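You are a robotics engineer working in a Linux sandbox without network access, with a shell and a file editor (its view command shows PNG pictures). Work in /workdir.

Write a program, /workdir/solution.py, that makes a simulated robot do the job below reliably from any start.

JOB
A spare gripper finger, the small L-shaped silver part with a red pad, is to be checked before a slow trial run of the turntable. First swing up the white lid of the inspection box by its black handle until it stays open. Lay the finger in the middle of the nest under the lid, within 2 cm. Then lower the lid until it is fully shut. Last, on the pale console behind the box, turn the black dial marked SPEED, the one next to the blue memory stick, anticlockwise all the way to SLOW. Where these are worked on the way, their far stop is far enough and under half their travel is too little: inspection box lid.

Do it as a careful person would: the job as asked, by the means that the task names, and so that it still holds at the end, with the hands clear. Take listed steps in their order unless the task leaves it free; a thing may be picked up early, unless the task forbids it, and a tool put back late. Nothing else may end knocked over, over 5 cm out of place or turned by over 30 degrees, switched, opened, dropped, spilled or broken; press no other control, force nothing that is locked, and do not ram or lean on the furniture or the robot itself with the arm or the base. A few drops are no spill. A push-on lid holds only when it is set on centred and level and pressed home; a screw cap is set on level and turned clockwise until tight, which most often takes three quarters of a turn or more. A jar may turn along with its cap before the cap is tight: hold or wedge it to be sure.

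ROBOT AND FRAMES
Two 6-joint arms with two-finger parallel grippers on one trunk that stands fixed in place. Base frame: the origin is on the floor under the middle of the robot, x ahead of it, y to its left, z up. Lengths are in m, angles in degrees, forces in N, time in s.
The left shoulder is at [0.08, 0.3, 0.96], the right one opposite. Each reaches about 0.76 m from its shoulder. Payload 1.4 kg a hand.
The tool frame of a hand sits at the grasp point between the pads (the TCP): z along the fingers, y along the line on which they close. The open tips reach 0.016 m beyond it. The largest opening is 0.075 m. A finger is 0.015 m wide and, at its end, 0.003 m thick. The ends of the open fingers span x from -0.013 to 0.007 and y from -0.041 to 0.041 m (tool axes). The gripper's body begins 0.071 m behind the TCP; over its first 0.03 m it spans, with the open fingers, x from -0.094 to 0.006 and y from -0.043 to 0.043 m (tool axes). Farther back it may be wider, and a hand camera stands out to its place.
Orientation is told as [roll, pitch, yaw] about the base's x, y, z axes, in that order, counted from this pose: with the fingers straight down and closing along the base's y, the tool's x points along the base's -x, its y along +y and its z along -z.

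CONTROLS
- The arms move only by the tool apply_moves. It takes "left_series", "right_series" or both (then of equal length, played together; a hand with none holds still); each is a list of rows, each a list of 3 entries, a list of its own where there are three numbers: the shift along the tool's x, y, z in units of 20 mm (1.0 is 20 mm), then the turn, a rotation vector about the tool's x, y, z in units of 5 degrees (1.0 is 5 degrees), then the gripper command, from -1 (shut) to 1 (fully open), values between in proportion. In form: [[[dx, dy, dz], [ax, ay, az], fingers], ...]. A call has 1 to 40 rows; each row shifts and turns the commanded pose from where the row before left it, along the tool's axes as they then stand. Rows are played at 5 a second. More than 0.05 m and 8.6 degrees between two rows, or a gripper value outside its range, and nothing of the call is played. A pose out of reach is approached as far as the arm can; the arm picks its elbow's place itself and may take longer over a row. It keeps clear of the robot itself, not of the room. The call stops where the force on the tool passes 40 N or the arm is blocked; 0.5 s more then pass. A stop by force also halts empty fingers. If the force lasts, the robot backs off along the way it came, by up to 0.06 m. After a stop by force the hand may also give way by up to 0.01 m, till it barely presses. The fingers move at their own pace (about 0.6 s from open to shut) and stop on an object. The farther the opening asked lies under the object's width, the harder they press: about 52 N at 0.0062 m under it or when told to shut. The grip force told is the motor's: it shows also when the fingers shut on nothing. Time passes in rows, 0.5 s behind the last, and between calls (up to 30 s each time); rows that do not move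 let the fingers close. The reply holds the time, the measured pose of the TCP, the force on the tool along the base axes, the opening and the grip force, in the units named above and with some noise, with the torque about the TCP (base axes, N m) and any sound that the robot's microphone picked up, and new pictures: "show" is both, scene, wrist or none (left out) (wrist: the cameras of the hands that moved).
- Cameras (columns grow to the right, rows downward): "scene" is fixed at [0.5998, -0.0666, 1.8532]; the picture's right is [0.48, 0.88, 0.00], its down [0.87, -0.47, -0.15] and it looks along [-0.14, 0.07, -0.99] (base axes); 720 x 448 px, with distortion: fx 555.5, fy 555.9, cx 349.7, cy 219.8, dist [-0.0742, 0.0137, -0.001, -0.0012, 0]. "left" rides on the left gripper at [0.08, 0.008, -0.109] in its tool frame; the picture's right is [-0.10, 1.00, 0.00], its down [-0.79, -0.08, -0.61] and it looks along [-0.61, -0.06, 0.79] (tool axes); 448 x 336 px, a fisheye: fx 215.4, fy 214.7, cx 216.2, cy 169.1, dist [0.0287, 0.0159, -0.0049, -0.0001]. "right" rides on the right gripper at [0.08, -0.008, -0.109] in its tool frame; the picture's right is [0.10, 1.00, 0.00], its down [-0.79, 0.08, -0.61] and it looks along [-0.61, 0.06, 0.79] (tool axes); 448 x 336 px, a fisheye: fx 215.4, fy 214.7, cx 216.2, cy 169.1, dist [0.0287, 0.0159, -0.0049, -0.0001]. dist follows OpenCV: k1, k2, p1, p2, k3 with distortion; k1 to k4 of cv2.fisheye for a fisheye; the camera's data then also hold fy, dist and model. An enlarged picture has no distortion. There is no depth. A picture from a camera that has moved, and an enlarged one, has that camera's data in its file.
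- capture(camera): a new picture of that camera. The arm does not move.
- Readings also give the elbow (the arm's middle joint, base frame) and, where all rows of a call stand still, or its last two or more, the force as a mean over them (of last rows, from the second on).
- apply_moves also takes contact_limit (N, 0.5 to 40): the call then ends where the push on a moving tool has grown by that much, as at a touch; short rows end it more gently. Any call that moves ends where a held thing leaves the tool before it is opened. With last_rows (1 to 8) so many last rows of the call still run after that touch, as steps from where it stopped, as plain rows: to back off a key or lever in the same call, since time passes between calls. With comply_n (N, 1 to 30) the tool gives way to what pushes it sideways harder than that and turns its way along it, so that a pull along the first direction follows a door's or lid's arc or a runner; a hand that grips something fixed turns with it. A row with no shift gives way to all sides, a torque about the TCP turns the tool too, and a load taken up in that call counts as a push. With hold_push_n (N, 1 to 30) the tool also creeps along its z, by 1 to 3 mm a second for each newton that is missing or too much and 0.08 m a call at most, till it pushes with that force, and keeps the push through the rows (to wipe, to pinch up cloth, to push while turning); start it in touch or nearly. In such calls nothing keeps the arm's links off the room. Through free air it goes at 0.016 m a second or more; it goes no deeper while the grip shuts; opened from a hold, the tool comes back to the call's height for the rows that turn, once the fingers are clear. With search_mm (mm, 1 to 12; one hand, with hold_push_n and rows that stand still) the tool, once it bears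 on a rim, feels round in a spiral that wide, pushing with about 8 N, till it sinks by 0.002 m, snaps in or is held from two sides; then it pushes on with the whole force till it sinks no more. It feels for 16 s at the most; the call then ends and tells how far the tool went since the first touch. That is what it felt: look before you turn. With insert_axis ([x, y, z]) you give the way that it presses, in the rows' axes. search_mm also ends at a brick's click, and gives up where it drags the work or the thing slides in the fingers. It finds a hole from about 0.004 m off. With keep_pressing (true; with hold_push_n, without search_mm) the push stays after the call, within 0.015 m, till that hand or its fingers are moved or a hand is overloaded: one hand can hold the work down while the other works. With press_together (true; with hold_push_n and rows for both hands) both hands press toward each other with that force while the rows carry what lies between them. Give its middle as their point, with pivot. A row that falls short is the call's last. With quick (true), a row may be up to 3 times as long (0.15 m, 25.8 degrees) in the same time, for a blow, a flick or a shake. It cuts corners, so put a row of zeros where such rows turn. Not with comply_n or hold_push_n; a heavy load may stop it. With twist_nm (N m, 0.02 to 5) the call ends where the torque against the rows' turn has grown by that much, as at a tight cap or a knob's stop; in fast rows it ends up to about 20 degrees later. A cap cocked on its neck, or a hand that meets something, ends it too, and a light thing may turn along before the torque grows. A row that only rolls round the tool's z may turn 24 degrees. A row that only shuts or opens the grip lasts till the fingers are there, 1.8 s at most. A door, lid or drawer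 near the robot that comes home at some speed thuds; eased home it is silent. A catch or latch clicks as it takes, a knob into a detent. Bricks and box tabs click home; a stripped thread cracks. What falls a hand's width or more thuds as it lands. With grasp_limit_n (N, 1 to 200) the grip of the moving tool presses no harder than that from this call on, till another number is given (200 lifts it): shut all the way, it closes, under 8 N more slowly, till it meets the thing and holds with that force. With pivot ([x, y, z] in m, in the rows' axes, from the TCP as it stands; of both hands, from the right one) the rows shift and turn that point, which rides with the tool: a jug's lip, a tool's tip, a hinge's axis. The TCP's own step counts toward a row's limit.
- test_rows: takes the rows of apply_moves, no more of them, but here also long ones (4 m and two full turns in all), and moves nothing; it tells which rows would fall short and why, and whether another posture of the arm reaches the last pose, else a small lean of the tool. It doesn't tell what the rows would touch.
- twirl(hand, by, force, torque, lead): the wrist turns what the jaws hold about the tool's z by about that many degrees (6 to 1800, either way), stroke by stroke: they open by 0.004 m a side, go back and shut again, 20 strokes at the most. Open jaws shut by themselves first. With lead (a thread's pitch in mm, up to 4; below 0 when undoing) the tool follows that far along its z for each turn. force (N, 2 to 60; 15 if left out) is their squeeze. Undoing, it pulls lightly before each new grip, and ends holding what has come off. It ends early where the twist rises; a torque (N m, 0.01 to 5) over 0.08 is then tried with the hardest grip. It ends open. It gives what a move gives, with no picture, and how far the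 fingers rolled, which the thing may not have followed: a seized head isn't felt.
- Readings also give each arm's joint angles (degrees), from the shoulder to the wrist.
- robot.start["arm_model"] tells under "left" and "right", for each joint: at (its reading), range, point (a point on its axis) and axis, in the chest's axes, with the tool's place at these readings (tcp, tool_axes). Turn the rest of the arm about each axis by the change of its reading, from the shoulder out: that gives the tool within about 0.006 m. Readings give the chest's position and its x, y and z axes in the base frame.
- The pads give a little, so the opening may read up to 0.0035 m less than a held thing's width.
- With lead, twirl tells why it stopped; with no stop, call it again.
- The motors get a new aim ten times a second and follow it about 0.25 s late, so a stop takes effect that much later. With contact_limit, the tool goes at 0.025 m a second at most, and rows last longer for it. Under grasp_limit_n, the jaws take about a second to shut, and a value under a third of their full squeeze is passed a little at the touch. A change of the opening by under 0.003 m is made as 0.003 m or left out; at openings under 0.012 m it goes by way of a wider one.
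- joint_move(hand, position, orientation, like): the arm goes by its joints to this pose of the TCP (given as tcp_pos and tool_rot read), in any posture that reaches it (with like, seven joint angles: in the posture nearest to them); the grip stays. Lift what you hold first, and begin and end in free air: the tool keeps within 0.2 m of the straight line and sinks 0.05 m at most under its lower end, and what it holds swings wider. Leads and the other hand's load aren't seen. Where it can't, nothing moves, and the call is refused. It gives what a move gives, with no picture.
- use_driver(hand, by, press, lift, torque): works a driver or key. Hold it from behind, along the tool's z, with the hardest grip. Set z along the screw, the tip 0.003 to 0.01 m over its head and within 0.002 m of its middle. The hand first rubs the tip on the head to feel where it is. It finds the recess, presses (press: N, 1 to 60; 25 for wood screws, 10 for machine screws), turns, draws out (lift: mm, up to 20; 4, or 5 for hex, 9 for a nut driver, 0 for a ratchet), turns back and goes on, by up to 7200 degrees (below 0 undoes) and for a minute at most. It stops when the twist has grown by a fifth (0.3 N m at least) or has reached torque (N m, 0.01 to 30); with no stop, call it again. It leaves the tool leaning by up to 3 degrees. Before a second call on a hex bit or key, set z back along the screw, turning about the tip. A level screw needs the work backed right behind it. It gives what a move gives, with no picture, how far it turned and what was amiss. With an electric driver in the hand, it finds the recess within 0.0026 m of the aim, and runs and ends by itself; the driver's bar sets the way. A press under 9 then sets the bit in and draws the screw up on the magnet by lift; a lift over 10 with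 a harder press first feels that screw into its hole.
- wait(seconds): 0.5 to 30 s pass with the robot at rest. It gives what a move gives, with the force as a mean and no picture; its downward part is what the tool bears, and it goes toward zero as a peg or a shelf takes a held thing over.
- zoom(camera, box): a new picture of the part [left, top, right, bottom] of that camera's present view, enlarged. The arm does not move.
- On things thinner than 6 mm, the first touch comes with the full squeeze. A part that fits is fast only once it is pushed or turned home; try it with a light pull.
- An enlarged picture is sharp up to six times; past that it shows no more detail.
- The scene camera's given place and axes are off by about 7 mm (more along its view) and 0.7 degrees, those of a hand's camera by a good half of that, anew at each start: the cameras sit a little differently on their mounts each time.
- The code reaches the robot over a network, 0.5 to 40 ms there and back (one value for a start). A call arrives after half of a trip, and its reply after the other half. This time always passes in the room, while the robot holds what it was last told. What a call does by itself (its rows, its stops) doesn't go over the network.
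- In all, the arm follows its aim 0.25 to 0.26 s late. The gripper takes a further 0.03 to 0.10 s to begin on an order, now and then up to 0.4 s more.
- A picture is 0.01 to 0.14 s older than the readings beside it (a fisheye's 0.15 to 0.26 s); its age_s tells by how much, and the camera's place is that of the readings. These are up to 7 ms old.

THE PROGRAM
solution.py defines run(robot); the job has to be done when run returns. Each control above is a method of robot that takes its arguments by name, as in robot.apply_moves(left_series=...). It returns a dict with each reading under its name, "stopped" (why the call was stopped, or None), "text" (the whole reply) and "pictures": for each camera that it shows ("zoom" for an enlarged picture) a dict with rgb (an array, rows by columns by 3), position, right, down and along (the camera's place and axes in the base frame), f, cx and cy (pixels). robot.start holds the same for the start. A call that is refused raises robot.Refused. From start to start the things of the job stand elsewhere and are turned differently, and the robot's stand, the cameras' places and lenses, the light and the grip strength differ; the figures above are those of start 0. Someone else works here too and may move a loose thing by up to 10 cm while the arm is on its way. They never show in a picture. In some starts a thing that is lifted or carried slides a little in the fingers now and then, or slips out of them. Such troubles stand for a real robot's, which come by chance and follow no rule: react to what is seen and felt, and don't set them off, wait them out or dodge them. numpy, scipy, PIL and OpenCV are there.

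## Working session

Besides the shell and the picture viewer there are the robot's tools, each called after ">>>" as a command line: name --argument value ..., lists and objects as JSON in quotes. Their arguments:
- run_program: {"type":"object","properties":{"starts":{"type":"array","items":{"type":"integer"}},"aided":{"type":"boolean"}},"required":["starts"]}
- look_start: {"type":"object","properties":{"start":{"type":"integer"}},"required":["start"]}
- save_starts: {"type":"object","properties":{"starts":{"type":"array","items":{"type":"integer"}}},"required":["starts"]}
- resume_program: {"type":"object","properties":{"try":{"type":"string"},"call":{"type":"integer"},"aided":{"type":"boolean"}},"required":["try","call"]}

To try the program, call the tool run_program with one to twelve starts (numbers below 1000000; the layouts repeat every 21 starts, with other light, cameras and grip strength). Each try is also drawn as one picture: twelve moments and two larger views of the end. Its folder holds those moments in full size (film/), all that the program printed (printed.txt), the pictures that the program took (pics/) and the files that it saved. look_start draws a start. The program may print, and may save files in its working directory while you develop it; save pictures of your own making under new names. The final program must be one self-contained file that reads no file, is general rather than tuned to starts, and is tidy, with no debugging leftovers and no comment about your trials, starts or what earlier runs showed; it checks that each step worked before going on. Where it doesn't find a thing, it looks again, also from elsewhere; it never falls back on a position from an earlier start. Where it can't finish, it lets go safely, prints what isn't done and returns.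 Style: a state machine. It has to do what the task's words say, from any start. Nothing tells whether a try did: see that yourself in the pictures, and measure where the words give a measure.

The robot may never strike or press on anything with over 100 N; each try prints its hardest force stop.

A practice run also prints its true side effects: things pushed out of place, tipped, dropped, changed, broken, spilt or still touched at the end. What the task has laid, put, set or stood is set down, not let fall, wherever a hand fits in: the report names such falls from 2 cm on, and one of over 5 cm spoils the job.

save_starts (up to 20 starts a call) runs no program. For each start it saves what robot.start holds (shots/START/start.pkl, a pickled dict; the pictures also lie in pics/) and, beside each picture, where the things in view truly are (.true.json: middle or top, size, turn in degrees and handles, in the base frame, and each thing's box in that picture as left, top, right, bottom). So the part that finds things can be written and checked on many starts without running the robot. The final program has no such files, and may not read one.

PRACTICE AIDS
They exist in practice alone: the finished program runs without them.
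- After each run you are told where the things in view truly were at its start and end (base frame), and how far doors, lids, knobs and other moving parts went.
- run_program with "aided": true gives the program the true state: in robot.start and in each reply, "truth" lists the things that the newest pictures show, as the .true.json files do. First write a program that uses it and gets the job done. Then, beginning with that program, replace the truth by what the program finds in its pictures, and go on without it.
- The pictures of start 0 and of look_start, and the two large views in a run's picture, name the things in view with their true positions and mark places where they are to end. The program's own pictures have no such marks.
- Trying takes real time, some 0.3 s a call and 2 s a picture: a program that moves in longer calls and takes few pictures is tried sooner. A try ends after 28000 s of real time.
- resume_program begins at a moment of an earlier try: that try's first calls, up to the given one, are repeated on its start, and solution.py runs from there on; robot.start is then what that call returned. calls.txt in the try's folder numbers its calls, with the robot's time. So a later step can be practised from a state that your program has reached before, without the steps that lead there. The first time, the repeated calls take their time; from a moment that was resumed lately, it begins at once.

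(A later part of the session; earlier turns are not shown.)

```bash
cd /workdir; cat tools/build.sh; wc -l src/*.py tools/main.py tools/dev.py; cat src/h_job.py
```

```text
cd /workdir; cat src/[a-z]_*.py > tools/main.py; cat tools/main.py tools/debug.py > tools/dev.py; cat tools/dev.py tools/exp_hand.py > tools/cur.py
    66 src/a_geom.py
    82 src/b_cell.py
    95 src/c_arm.py
   297 src/d_vision.py
   185 src/e_find.py
   255 src/f_hand.py
   176 src/g_plans.py
   357 src/h_job.py
  1513 tools/main.py
  1552 tools/dev.py
  4578 total
# ---------------------------------------------------------------- the job


class State(Enum):
    SURVEY = "find the inspection box and the console"
    OPEN_LID = "swing the lid open"
    FIND_FINGER = "find the spare finger"
    DRAW_FINGER = "draw the finger within reach"
    TAKE_FINGER = "pick up the finger"
    LAY_FINGER = "lay the finger in the nest"
    SHUT_LID = "shut the lid"
    TURN_DIAL = "turn the SPEED dial to SLOW"
    CLEAR = "take the hands clear"
    DONE = "done"


SEARCH_PLACES = np.array([(x, y, BENCH_TOP) for x in np.arange(-0.12, 0.30, 0.02) for y in np.arange(-0.04, 0.38, 0.02)])
AWKWARD = 5.0  # cost of a grasp beyond which the finger is first drawn to a better place


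class Job:
    """Each state has a method of its name, which checks its own work and returns the next state."""

    def __init__(self, robot):
        self.robot = robot
        self.hands = [Hand(robot, side) for side in SIGN]
        self.scene, self.scene_camera = View(robot.start["pictures"]["scene"]), None
        self.lid, self.finger, self.draws_left = 0.0, None, 4
        self.carrier, self.transfer, self.below = None, None, 0.0

    def things(self):
        things = solids(self.lid)
        if self.finger is not None:
            things["finger"] = block(-0.028, 0.028, -0.015, 0.015, -FINGER_HALF, FINGER_HALF, self.finger)
        return things

    def outline(self, eye):
        return whole_outline(eye, self.lid)

    def fixed_outline(self, eye):
        return cell_outline(eye, self.lid)

    def park(self, but=None):
        for hand in self.hands:
            if hand is not but:
                hand.park(self.things())

    def best_hand(self, planner):
        """The hand that does a step best. The other one is taken out of its way."""
        hand = min(self.hands, key=lambda hand: planner(hand)[1])
        self.park(but=hand)
        return hand

    def plan(self, hand, planner):
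        plan, _ = planner(hand)
        note('  plan', hand.side, _, desc_plan(plan))  # DEBUG
        if plan is None:
            raise Trouble("it is out of reach")
        return plan

    def inspect(self, hand, target, distance, finder, places=3):
        """Bring the hand's camera over the target and measure the hand there, from one place after
        another, until the finder makes something of the view. Returns that, or None."""
        hand.grip = MAX_OPENING
        for _ in range(places):
            goal = look_pose(hand, target, self.things(), distance)
            hand.travel(goal, self.things())
            view = hand.view()
            found = finder(view) if hand.measure(view, self.fixed_outline, thorough=True) else None
            if found is not None:
                return found
            hand.looked_in_vain.append(goal)
        return None

    def calibrate(self, hand):
        """Measure a hand at the box, where there is most to see, before it works elsewhere."""
        if not hand.measured and self.inspect(hand, HINGE, 0.24, lambda view: view) is None:
            raise Trouble(f"the {hand.side} camera does not make out the box")

    # -------- the cell

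    def cell_in_scene(self):
        guess = guess_cell(self.scene)
        cell, camera, share = (None, None, 0.0) if guess is None else fit_scene(self.scene, guess, self.lid)
        note('  scene share %.2f' % share)  # DEBUG
        if share > FAIR_SHARE:
            self.scene_camera = camera
            for hand in self.hands:
                hand.learn_cell(cell, 0.009)
        return share > FAIR_SHARE

    def cell_from_hand(self, hand, heading):
        hand.fold(LOOKOUT + [heading, 0, 0, 0, 0, 0])
        view = hand.view()
        guess = guess_cell(view)
        if guess is not None:
            hand.learn_cell(guess, 0.03)
            if hand.measure(view, self.outline, thorough=True):
                next(other for other in self.hands if other is not hand).learn_cell(hand.cell, 0.02)
        hand.fold(PARKED)
        return hand.measured

    def survey(self):
        if self.cell_in_scene():
            return State.OPEN_LID
        for hand in self.hands:
            hand.fold(PARKED)
        self.scene = View(self.robot.capture(camera="scene")["pictures"]["scene"])
        if self.cell_in_scene() or any(self.cell_from_hand(hand, heading) for heading in (20, -30) for hand in self.hands):
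            return State.OPEN_LID
        raise Trouble("they are nowhere in view")

    # -------- the lid

    def measure_lid(self, hand):
        target = carry(lid_frame(self.lid), [0.0, 0.0, 0.855])
        angle = self.inspect(hand, target, 0.22, lambda view: fit_lid(view, hand.camera(view), self.lid))
        if angle is None:
            raise Trouble("the lid is not in view")
        self.lid = angle

    def swing_lid(self, hand, goal):
        """Take the handle and lead the lid to one end of its travel, ever more slowly."""
        hold = self.plan(hand, plan_handle)
        hand.grip = HANDLE_OPENING
        hand.travel(handle_pose(self.lid, *hold, 0.05), self.things())
        hand.look(self.outline)
        hand.approach(handle_pose(self.lid, *hold))
        log(hand, 'at handle')  # DEBUG
        hand.set_grip(0.0, 18)
        log(hand, 'handle')  # DEBUG
        if not 0.006 < hand.opening < 0.018:
            raise Trouble("the jaws missed the handle")
        way = np.sign(goal - LID_TRAVEL / 2)
        angles = goal - way * np.r_[np.arange(92, 19, -4), np.arange(17, 8, -2), np.arange(8, 4, -0.5), np.arange(4, -3.1, -0.25)]
        try:
            hand.follow(handle_pose(angles[way * (angles - self.lid) > 0, None], *hold), free=False)
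            log(hand, 'swung %.1f' % lid_angle_at(hand.where()[:3, 3]))  # DEBUG
        finally:
            self.lid = float(np.clip(lid_angle_at(hand.where()[:3, 3]), 0, LID_TRAVEL))
        hand.relax()
        hand.set_grip(HANDLE_OPENING)
        hand.slide_to(handle_pose(self.lid, *hold, 0.055))

    def set_lid(self, goal, within):
        hand = self.best_hand(plan_handle)
        self.measure_lid(hand)
        if abs(self.lid - goal) > within:
            self.swing_lid(hand, goal)
            self.measure_lid(hand)
        if abs(self.lid - goal) > within:
            raise Trouble(f"the lid stays at {self.lid:.0f} degrees")

    def open_lid(self):
        self.set_lid(LID_TRAVEL, 9.0)
        return State.FIND_FINGER

    def shut_lid(self):
        self.set_lid(0.0, 1.5)
        return State.TURN_DIAL

    # -------- the finger

    def search(self, view, camera, zoom, near):
        """Go through enlarged parts of a view, from a likely place outward, for the finger's pose."""
        places = SEARCH_PLACES[np.argsort(np.linalg.norm(SEARCH_PLACES - near, axis=1))]
        places = places[view.sees(view.pixels(carry(inv(camera), places)))]
        while len(places):
            tile = zoom(places[0], 0.21)
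            finger, share = search_finger(tile, camera, red_places(tile, camera)[:4])
            keep('tile', tile, camera, finger, share)  # DEBUG
            note('   tile', places[0].round(2), 'share %.2f' % share, None if finger is None else desc_finger(finger))  # DEBUG
            if share > FAIR_SHARE:
                return finger
            places = places[1:][~tile.sees(tile.pixels(carry(inv(camera), places[1:])), 50)]
        return None

    def search_scene(self, near):
        return self.search(self.scene, self.scene_camera, lambda place, size: zoom_on(
            self.robot, "scene", self.scene, self.scene_camera, place, size), near)

    def search_with_hand(self, hand, near):
        self.calibrate(hand)
        return self.inspect(hand, near, 0.22, lambda view: self.search(
            view, hand.camera(view), lambda place, size: hand.zoom(view, place, size), near), 1)

    def find_finger(self):
        near = np.r_[EASY_PLACE, BENCH_TOP] if self.finger is None else self.finger[:3, 3]
        self.park()
        self.finger = None if self.scene_camera is None else self.search_scene(near)
        for target in (near, (0.0, 0.06, BENCH_TOP), (-0.04, 0.26, BENCH_TOP), (0.16, 0.24, BENCH_TOP)):
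            if self.finger is None:
                self.finger = self.search_with_hand(self.hands[0], np.array(target))
        if self.finger is None:
            raise Trouble("it is nowhere in view")
        return State.SHUT_LID if np.linalg.norm(self.finger[:2, 3] - NEST[:2]) < 0.014 else State.TAKE_FINGER

    def hover(self, hand, goal):
        """Go to a pose over the finger and look closely at it. Returns the shift and the turn
        about the vertical that bring what was planned to where it is now seen."""
        hand.travel(goal, self.things())
        view = hand.look(self.outline)
        tile = hand.zoom(view, self.finger[:3, 3], 0.11)
        finger, share = fit_finger(tile, hand.camera(view), self.finger)
        keep('close', tile, hand.camera(view), finger, share)  # DEBUG
        note('   close share %.2f' % share, desc_finger(finger))  # DEBUG
        if share < FAIR_SHARE:
            raise Trouble("the finger is no longer where it was")
        turn = step_of(finger @ inv(self.finger)) * [0, 0, 0, 0, 0, 1]
        change, self.finger = pose(finger[:3, 3]) @ nudge(turn) @ pose(-self.finger[:3, 3]), finger
        return change

    def draw_finger(self):
        hand = self.best_hand(lambda hand: plan_draw(hand, self.finger))
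        self.draws_left -= 1
        start, end = self.plan(hand, lambda hand: plan_draw(hand, self.finger))
        hand.grip = 0.0
        shift = pose((self.hover(hand, DRAW_HOVER @ start) @ start - start)[:3, 3] * [1, 1, 0])
        hand.settle(shift @ DRAW_HOVER @ start)
        start, end = pose((0, 0, -0.004)) @ shift @ np.array([start, end])
        hand.slide_to(start, 0.004, free=False)
        log(hand, 'down')  # DEBUG
        hand.follow(line_between(start, end, 0.004), free=False)
        log(hand, 'drawn')  # DEBUG
        self.finger = end @ inv(start) @ self.finger
        hand.slide_to(DRAW_HOVER @ hand.where())
        return State.FIND_FINGER

    def take_finger(self):
        hand = self.best_hand(lambda hand: plan_transfer(hand, self.finger))
        self.calibrate(hand)
        transfer, cost = plan_transfer(hand, self.finger)
        note('  plan', hand.side, cost, desc_plan(transfer))  # DEBUG
        if cost > AWKWARD and self.draws_left and support_height(self.finger[:3, 3]) == BENCH_TOP:
            return State.DRAW_FINGER
        if transfer is None:
            raise Trouble("it is out of reach")
        hand.grip = transfer.opening
        transfer.take = self.hover(hand, HOVER @ transfer.take) @ transfer.take
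        hand.approach(transfer.take)
        log(hand, 'at finger')  # DEBUG
        hand.set_grip(0.0, 30)
        log(hand, 'gripped')  # DEBUG
        if abs(hand.opening - transfer.width) > 0.005:
            raise Trouble("the jaws missed the finger")
        self.carrier, self.transfer = hand, transfer
        self.below = hand.where()[2, 3] - underside(self.finger)
        return State.LAY_FINGER

    def lay_finger(self):
        hand, transfer = self.carrier, self.transfer
        in_hand = inv(hand.where()) @ self.finger
        lay = transfer.lay @ inv(transfer.take) @ hand.where()
        path = carry_path(hand.where(), lay, self.below)
        try:
            hand.slide_to(path[0])
            log(hand, 'lifted')  # DEBUG
            hand.follow(path[1:])
            log(hand, 'carried')  # DEBUG
        finally:
            self.finger = hand.where() @ in_hand
        if abs(hand.opening - transfer.width) > 0.007:
            raise Trouble("the finger slipped out of the jaws")
        hand.look(self.outline)
        hand.settle(path[-1])
        hand.slide_to(pose((0, 0, -0.003)) @ lay, 0.004, free=False)
        log(hand, 'down')  # DEBUG
        self.carrier, self.finger = None, lay @ in_hand
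        hand.set_grip(min(hand.opening + 0.012, MAX_OPENING))
        hand.slide_to(HOVER @ hand.where())
        return State.FIND_FINGER

    # -------- the dial

    def measure_dial(self, hand):
        setting = self.inspect(hand, DIAL, 0.2, lambda view: fit_dial(hand.zoom(view, DIAL, 0.08), hand.camera(view)))
        if setting is None:
            raise Trouble("the dial is not in view")
        return setting

    def twist_dial(self, hand, setting):
        start, *hold = self.plan(hand, lambda hand: plan_dial(hand, setting))
        hand.grip = DIAL_OPENING
        hand.travel(dial_pose(start, *hold, DIAL_HOVER), self.things())
        hand.look(self.outline)
        hand.approach(dial_pose(start, *hold))
        log(hand, 'at dial')  # DEBUG
        hand.set_grip(0.0, 15)
        log(hand, 'gripped')  # DEBUG
        if not 0.004 < hand.opening < 0.02:
            raise Trouble("the jaws missed the dial")
        hand.follow(dial_pose(np.linspace(start, -6, 20)[1:, None], *hold), free=False)
        log(hand, 'turned')  # DEBUG
        hand.relax()
        hand.set_grip(DIAL_OPENING)
        hand.slide_to(dial_pose(0, *hold, DIAL_HOVER))

    def turn_dial(self):
        hand = self.best_hand(lambda hand: plan_dial(hand, 50))
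        setting = self.measure_dial(hand)
        if setting > 3:
            self.twist_dial(hand, setting)
            setting = self.measure_dial(hand)
        if setting > 3:
            raise Trouble(f"the dial stays {setting:.0f} degrees short of SLOW")
        return State.CLEAR

    # -------- the end

    def clear(self):
        self.park()
        return State.DONE

    def let_go(self):
        """Set down what is carried, open the jaws and draw the hands back."""
        for hand in self.hands:
            if hand.cell is None or hand.is_parked():
                continue
            if hand is self.carrier and hand.opening > 0.006:
                down = hand.where()
                down[2, 3] = max(map(support_height, carry(self.finger, FINGER_RIM))) + self.below
                with suppress(Trouble):
                    hand.slide_to(down, 0.004, free=False)
            with suppress(Trouble):
                hand.relax()
                if hand.grip == 0:
                    hand.set_grip(min(hand.opening + 0.018, MAX_OPENING))
                hand.back_off()
        self.carrier = None


RETRY = {State.DRAW_FINGER: State.FIND_FINGER, State.TAKE_FINGER: State.FIND_FINGER, State.LAY_FINGER: State.FIND_FINGER}
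TASKS = (State.OPEN_LID, State.LAY_FINGER, State.SHUT_LID, State.TURN_DIAL, State.CLEAR)
MOST_FAILURES, MOST_STEPS = 5, 60


def run(robot):
    job, state, failures = Job(robot), State.SURVEY, Counter()
    for _ in range(MOST_STEPS):
        note(state.name, job.hands[0].reply['clock'], job.hands[1].reply['clock'])  # DEBUG
        try:
            state = getattr(job, state.name.lower())()
        except (Trouble, robot.Refused) as trouble:
            print(f"Could not {state.value}: {trouble}.")
            note('TROUBLE', trouble)  # DEBUG
            job.let_go()
            failures[state] += 1
            if failures[state] == MOST_FAILURES:
                break
            state = RETRY.get(state, state)
        if state is State.DONE:
            return
    job.let_go()
    with suppress(Trouble):
        job.park()
    steps = list(State)
    print("Not done:", "; ".join(task.value for task in TASKS if steps.index(task) >= steps.index(state)))
```

```bash
cd /workdir; cat src/f_hand.py; cat src/debug.py 2>/dev/null || cat tools/debug.py
```

```text
# ---------------------------------------------------------------- one hand


class Trouble(Exception):
    """A step did not go as it should."""


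def zoom_on(robot, name, view, camera, target, size):
    """A new, enlarged picture of that much of the cell around the target."""
    seen = carry(inv(camera), target)
    whole = np.array(view.blind.shape[::-1])
    half = np.minimum(size / 2 * view.focal[0] / np.linalg.norm(seen) * whole / whole[1], whole / 2)
    middle = np.clip(view.pixels(seen), half, whole - half)
    box = np.rint(np.r_[middle - half, middle + half]).astype(int).tolist()
    tile = View(robot.zoom(camera=name, box=box)["pictures"]["zoom"])
    tile.pose = view.pose
    return tile


class Hand:
    """Moves one arm. Goals are true tool poses in the cell frame.

    Each joint's reading is off by a little. The hand's camera measures these offsets together
    with the cell's pose. Each joint also trails its aim by friction and play, so the aim leads it."""

    # How much the offsets (degrees) and the cell's pose (m, m, rad) seem to change between postures.
    DRIFT = np.diag([0.10, 0.15, 0.15, 0.25, 0.25, 0.3, 0.0003, 0.0003, 0.0005]) ** 2

    def __init__(self, robot, side):
        self.robot, self.side = robot, side
        self.note(robot.start)
        self.aim, self.trend, self.grip = self.tool, np.zeros(6), MAX_OPENING
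        self.cell, self.first_doubt, self.doubt = None, None, None
        self.offsets, self.measured = np.zeros(6), False
        self.mount, self.mount_share = np.eye(4), 0.35
        self.field = View(robot.start["pictures"][side])
        self.camera_in_tool = inv(self.tool) @ self.field.pose
        mask_own_hand(self.field, self.tool, MAX_OPENING)
        self.looked_in_vain = []

    def note(self, reply):
        self.tool = pose(reply[f"{self.side}_tcp_pos"], rot("xyz", reply[f"{self.side}_tool_rot"]) @ DOWN)
        self.reading = solve_joints(self.side, self.tool)[0][0]
        self.opening = reply[f"{self.side}_opening"]
        self.reply = reply  # DEBUG

    def learn_cell(self, cell, error):
        """Start from a pose of the cell that is good to about that much (m, and as much in rad)."""
        self.cell = cell
        self.first_doubt = self.doubt = np.diag([0.7, 0.8, 1.0, 1.2, 1.3, 4.0, error, error, error]) ** 2

    @property
    def joints(self):
        return self.reading + self.offsets - PLAY * self.trend

    def where(self):
        return inv(self.cell) @ link_frames(self.side, self.joints)[3][0]

    def joints_for(self, goals):
        return solve_joints(self.side, self.cell @ goals, self.offsets)

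    def gaps(self, joints, things, opening=None, spare_jaws=()):
        return clearance(self.side, joints, self.grip if opening is None else opening, self.cell, things, spare_jaws)

    def play(self, aims, **options):
        """Send aims in the base frame as rows, and check that the hand has kept up with them."""
        rows, ends = [], [self.aim]
        for aim in aims:
            for end in line_between(ends[-1], aim, 0.045, 8.0):
                step = step_of(inv(ends[-1]) @ end)
                rows.append([(step[:3] / 0.02).tolist(), (np.degrees(step[3:]) / 5).tolist(),
                             2 * self.grip / MAX_OPENING - 1])
                ends.append(end)
        for first in range(0, len(rows), 40):
            reply = self.robot.apply_moves(**{f"{self.side}_series": rows[first:first + 40]}, **options)
            self.note(reply)
            self.aim = ends[min(first + 40, len(rows))]
            odd(self, reply, aims, first + 40 >= len(rows))  # DEBUG
            behind = np.linalg.norm(step_of(inv(self.aim) @ self.tool) * [1, 1, 1, 0.1, 0.1, 0.1])
            if reply["stopped"] or "out of reach" in reply["text"]:
                self.aim, self.trend = self.tool, np.zeros(6)
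                if reply["stopped"] or behind > 0.02:
                    raise Trouble(f"the {self.side} arm stopped short ({reply['stopped'] or 'out of reach'})")
                return

    def drive(self, way, free=True):
        """Follow joint angles. In free air, where the arm comes to rest tells where its aim lies."""
        aims, before = [], self.joints
        for joints in way:
            moving = np.abs(joints - before) > 0.05
            self.trend = np.where(moving, np.sign(joints - before), self.trend)
            before = np.where(moving, joints, before)
            aims.append(joints - self.offsets + (FRICTION + PLAY) * self.trend)
        self.play(link_frames(self.side, aims + aims[-1:])[3])
        if free:
            self.aim = link_frames(self.side, self.reading + FRICTION * self.trend)[3][0]

    def follow(self, goals, free=True):
        joints, spare = self.joints_for(goals)
        if spare.min() < -0.015:
            raise Trouble(f"the way is out of the {self.side} arm's reach")
        self.drive(joints, free)

    def slide_to(self, goal, step=0.01, free=True):
        self.follow(line_between(self.where(), goal, step, 4.0), free)

    def miss(self, goal):
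        return np.linalg.norm(goal[:3, 3] - self.where()[:3, 3])

    def settle(self, goal, within=0.0012):
        for _ in range(3):
            if self.miss(goal) > within:
                self.slide_to(goal)

    def approach(self, goal):
        """Go straight to a goal between things, slowly at the end."""
        start = self.where()
        self.slide_to(start @ nudge(0.75 * step_of(inv(start) @ goal)))
        self.slide_to(goal, 0.005)
        if self.miss(goal) < 0.007:
            self.settle(goal)
        if self.miss(goal) > 0.004:
            raise Trouble(f"something is in the {self.side} hand's way")

    def relax(self):
        """Take the strain off whatever the hand presses on."""
        self.trend = np.zeros(6)
        self.play([self.tool])

    def set_grip(self, opening, squeeze=None):
        self.grip = opening
        self.play([self.aim] * 2, **({} if squeeze is None else {"grasp_limit_n": squeeze}))

    def back_off(self):
        """Draw the hand back and up, in the plane between its jaws."""
        here = self.where()
        self.slide_to(here @ pose(0.035 * unit([here[2, 0], 0.0, -1.0])))

    def fold(self, joints):
        """Go straight to a posture close to the trunk, without knowing the cell."""
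        self.drive(np.linspace(self.joints, joints + self.offsets, 16)[1:])

    def route_to(self, goal, things):
        """Joint angles along a clear way to the goal's joint angles."""
        start, random = self.joints, np.random.default_rng(0)
        low = np.maximum(JOINT_LOW + self.offsets + 2, [-180, -20, 20, -180, -180, -180])
        high = np.minimum(JOINT_HIGH + self.offsets - 2, [180, 180, 135, 180, 180, 180])

        def spread_out(stops, step):
            legs = [np.linspace(a, b, 2 + int(np.abs((b - a) * [1.6, 1.6, 1.2, 1, 1, 0.8]).max() / step))[1:]
                    for a, b in zip(stops, stops[1:])]
            return np.vstack(legs)

        def judge(vias):
            way = spread_out([start, *vias, goal], 5.0)
            gaps = self.gaps(way, things)
            return 0.02 * len(way) + (np.maximum(0.03 - gaps, 0) ** 2).sum() / 0.015**2, gaps.min(), vias

        straight = np.linspace(start, goal, 4)[1:3]
        best = judge(straight)
        if best[1] < 0.025:
            for lift, bend, near in product((6, 14, 24), (0, 15, 30), (0.0, 1.0)):
                vias = np.array([start, goal]) * near + straight * (1 - near) + [0, -lift - bend / 2, bend, -bend / 2, 0, 0]
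                best = min(best, judge(np.clip(vias, low, high)), key=lambda way: way[0])
            for width in np.geomspace(14, 3, 60):
                vias = np.clip(best[2] + width * random.standard_normal((2, 6)) * [0.5, 0.5, 1, 1, 1, 1], low, high)
                best = min(best, judge(vias), key=lambda way: way[0])
        if best[1] < min(0.004, self.gaps([start, goal], things).min() - 0.002):
            raise Trouble(f"no clear way for the {self.side} arm")
        return spread_out([start, *best[2], goal], 5.0)

    def travel(self, goal, things):
        self.drive(self.route_to(self.joints_for(goal)[0][0], things))
        if self.miss(goal) > 0.015:
            raise Trouble(f"something is in the {self.side} arm's way")

    def is_parked(self):
        return np.abs(self.reading - PARKED).max() < 3

    def park(self, things):
        self.grip = MAX_OPENING
        if not self.is_parked():
            self.drive(self.route_to(PARKED + self.offsets, things))
        if not self.is_parked():
            raise Trouble(f"something is in the {self.side} arm's way")

    def view(self):
        """A picture of the hand's camera, taken at rest, with the hand itself masked."""
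        self.note(self.robot.wait(seconds=0.5))
        view = View(self.robot.capture(camera=self.side)["pictures"][self.side])
        in_tool = inv(self.tool) @ view.pose
        if self.opening > MAX_OPENING - 0.001:
            steps, share, _ = fit_outline(view, lambda eye: jaw_outline(), lambda steps: inv(in_tool @ nudge(steps)),
                                          [0.0025] * 3 + [0.004] * 3)
            if share > self.mount_share:
                self.mount, self.mount_share = nudge(steps), share
        view.pose = view.pose @ self.mount
        mask_own_hand(view, self.tool, self.opening)
        return view

    def zoom(self, view, target, size):
        tile = zoom_on(self.robot, self.side, view, self.camera(view), target, size)
        mask_own_hand(tile, self.tool, self.opening)
        return tile

    def camera(self, view):
        """The true pose in the cell of the camera that has just taken this view."""
        return self.where() @ inv(self.tool) @ view.pose

    def measure(self, view, outline_at, thorough=False):
        """Correct the offsets by the edges in the view just taken, and tell whether that worked.
        A thorough measurement starts afresh if the view does not agree with the earlier ones."""
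        from_tool = inv(view.pose) @ self.tool

        def frames_of(steps):
            tools = link_frames(self.side, self.joints + steps[:, :6])[3]
            return from_tool @ inv(tools) @ self.cell @ flat_nudge(steps[:, 6:])

        fits = [fit_outline(view, outline_at, frames_of, self.doubt + self.DRIFT, tries=800)]
        if thorough and (not self.measured or fits[0][1] < SURE_SHARE):
            fits.append(fit_outline(view, outline_at, frames_of, self.first_doubt, tries=3000))
        steps, share, doubt = fits[-1] if fits[-1][1] > fits[0][1] + 0.04 * self.measured else fits[0]
        keep('look', self.side, view, self.tool, self.joints, self.cell, steps, share, self.opening, frames_of(steps[None])[0], frames_of(0 * steps[None])[0], outline_at(inv(frames_of(steps[None])[0])[:3, 3]))  # DEBUG
        before = self.where()  # DEBUG
        if share > FAIR_SHARE:
            self.offsets, self.cell = self.offsets + steps[:6], self.cell @ flat_nudge(steps[None, 6:])[0]
            self.doubt, self.measured = doubt, True
        note('   look', self.side, 'moved', ((self.where() - before)[:3, 3] * 1000).round(1), 'dq', self.offsets.round(1), 'share', [round(float(f[1]), 2) for f in fits], 'mount %.2f' % self.mount_share)  # DEBUG
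        return share > FAIR_SHARE

    def look(self, outline_at):
        view = self.view()
        self.measure(view, outline_at)
        return view

    def choose(self, paths, costs, stages, wanted_gap=0.012, to_beat=np.inf):
        """The cheapest of some paths (paths, stages, 4, 4) that is in reach and clear.

        Each stage is (solids, opening, solids that the jaws may touch). Returns index and cost."""
        joints, spare = self.joints_for(paths)
        joints, spare = joints.reshape(len(paths), -1, 6), spare.reshape(len(paths), -1).min(axis=1)
        costs = np.where(spare > 0.003, costs + (np.maximum(0.02 - spare, 0) / 0.011) ** 2, np.inf)
        best = (None, to_beat)
        order = np.argsort(costs)[:np.isfinite(costs).sum()]
        for first in range(0, min(len(order), 3000), 150):
            some = order[first:first + 150]
            if costs[some[0]] >= best[1]:
                break
            gap = np.min([self.gaps(joints[some, k], *stage) for k, stage in enumerate(stages)], axis=0)
            total = np.where(gap > 0, costs[some] + (2 * np.maximum(1 - gap / wanted_gap, 0)) ** 2, np.inf)
            if total.min() < best[1]:
                best = (some[total.argmin()], total.min())
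        return best



import pickle, copy
KEPT=[];LINES=[];np.set_printoptions(suppress=True,linewidth=200)
def note(*a): LINES.append(' '.join(str(x) for x in a))
def keep(*a):
    b=[]
    for x in a:
        if isinstance(x,View):
            x=dict(x.__dict__,_slopes={},half=1)
        b.append(x)
    KEPT.append(b)
def unkeep(d):
    v=View.__new__(View);v.__dict__.update(d);v._slopes={};v.centre=v.centre-0.5*("half" not in d);return v
def dump():
    pickle.dump(KEPT,open('kept.pkl','wb'));open('log.txt','w').write('\n'.join(LINES)+'\n')
def desc(T):
    R=T[:3,:3];return 'hd %.0f pitch %.0f'%(np.degrees(np.arctan2(-R[0,1],R[1,1])),np.degrees(np.arcsin(-R[2,0])))
def desc_finger(F): return '%s yaw %.0f up %.0f'%((F[:3,3]*1000).round(1),np.degrees(np.arctan2(F[1,0],F[0,0])),F[2,2])
def desc_plan(p):
    if p is None or isinstance(p,np.ndarray): return p
    if isinstance(p,tuple): return [(T[:3,3].round(3),T[:3,2].round(2)) for T in p]
    return (p.width,p.opening,desc(p.take),desc(p.lay))
def log(h,tag):
    W=h.where();r=h.reply
    note('  ',tag,'t',r.get('clock'),'at',(W[:3,3]*1000).round(1),desc(W),'aim-tool',((h.aim-h.tool)[:3,3]*1000).round(0),'F',r[h.side+'_ft_force'],'T',r[h.side+'_wrist_torque'],'open',h.opening,'gf',r[h.side+'_grasp_force'],[l for l in r['text'].split('\n') if 'sound' in l or 'heard' in l])
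def odd(h,r,aims,last):
    d=step_of(inv(h.aim)@h.tool);far=last and (np.linalg.norm(d[:3])>0.025 or np.linalg.norm(d[3:])>0.12)
    extra=[l for l in r['text'].split('\n') if not l.startswith(('clock','left_','right_','chest','heard')) and 'joints allow' not in l]
    if 'thud' in r['text']: note('THUD',r['clock'])
    if far or any(l not in SEEN for l in extra):
        SEEN.update(extra);note('ODD' if far else 'TEXT',h.side,r['clock'],extra,(d[:3]*1000).round(),np.degrees(d[3:]).round(),h.reading.round())
    if far: note(solve_joints(h.side,np.array(aims))[0].round()[::6])
SEEN=set()
_run=run
def run(robot):
    try: _run(robot)
    except Exception:
        import traceback;note(traceback.format_exc());raise
    finally: dump()
```

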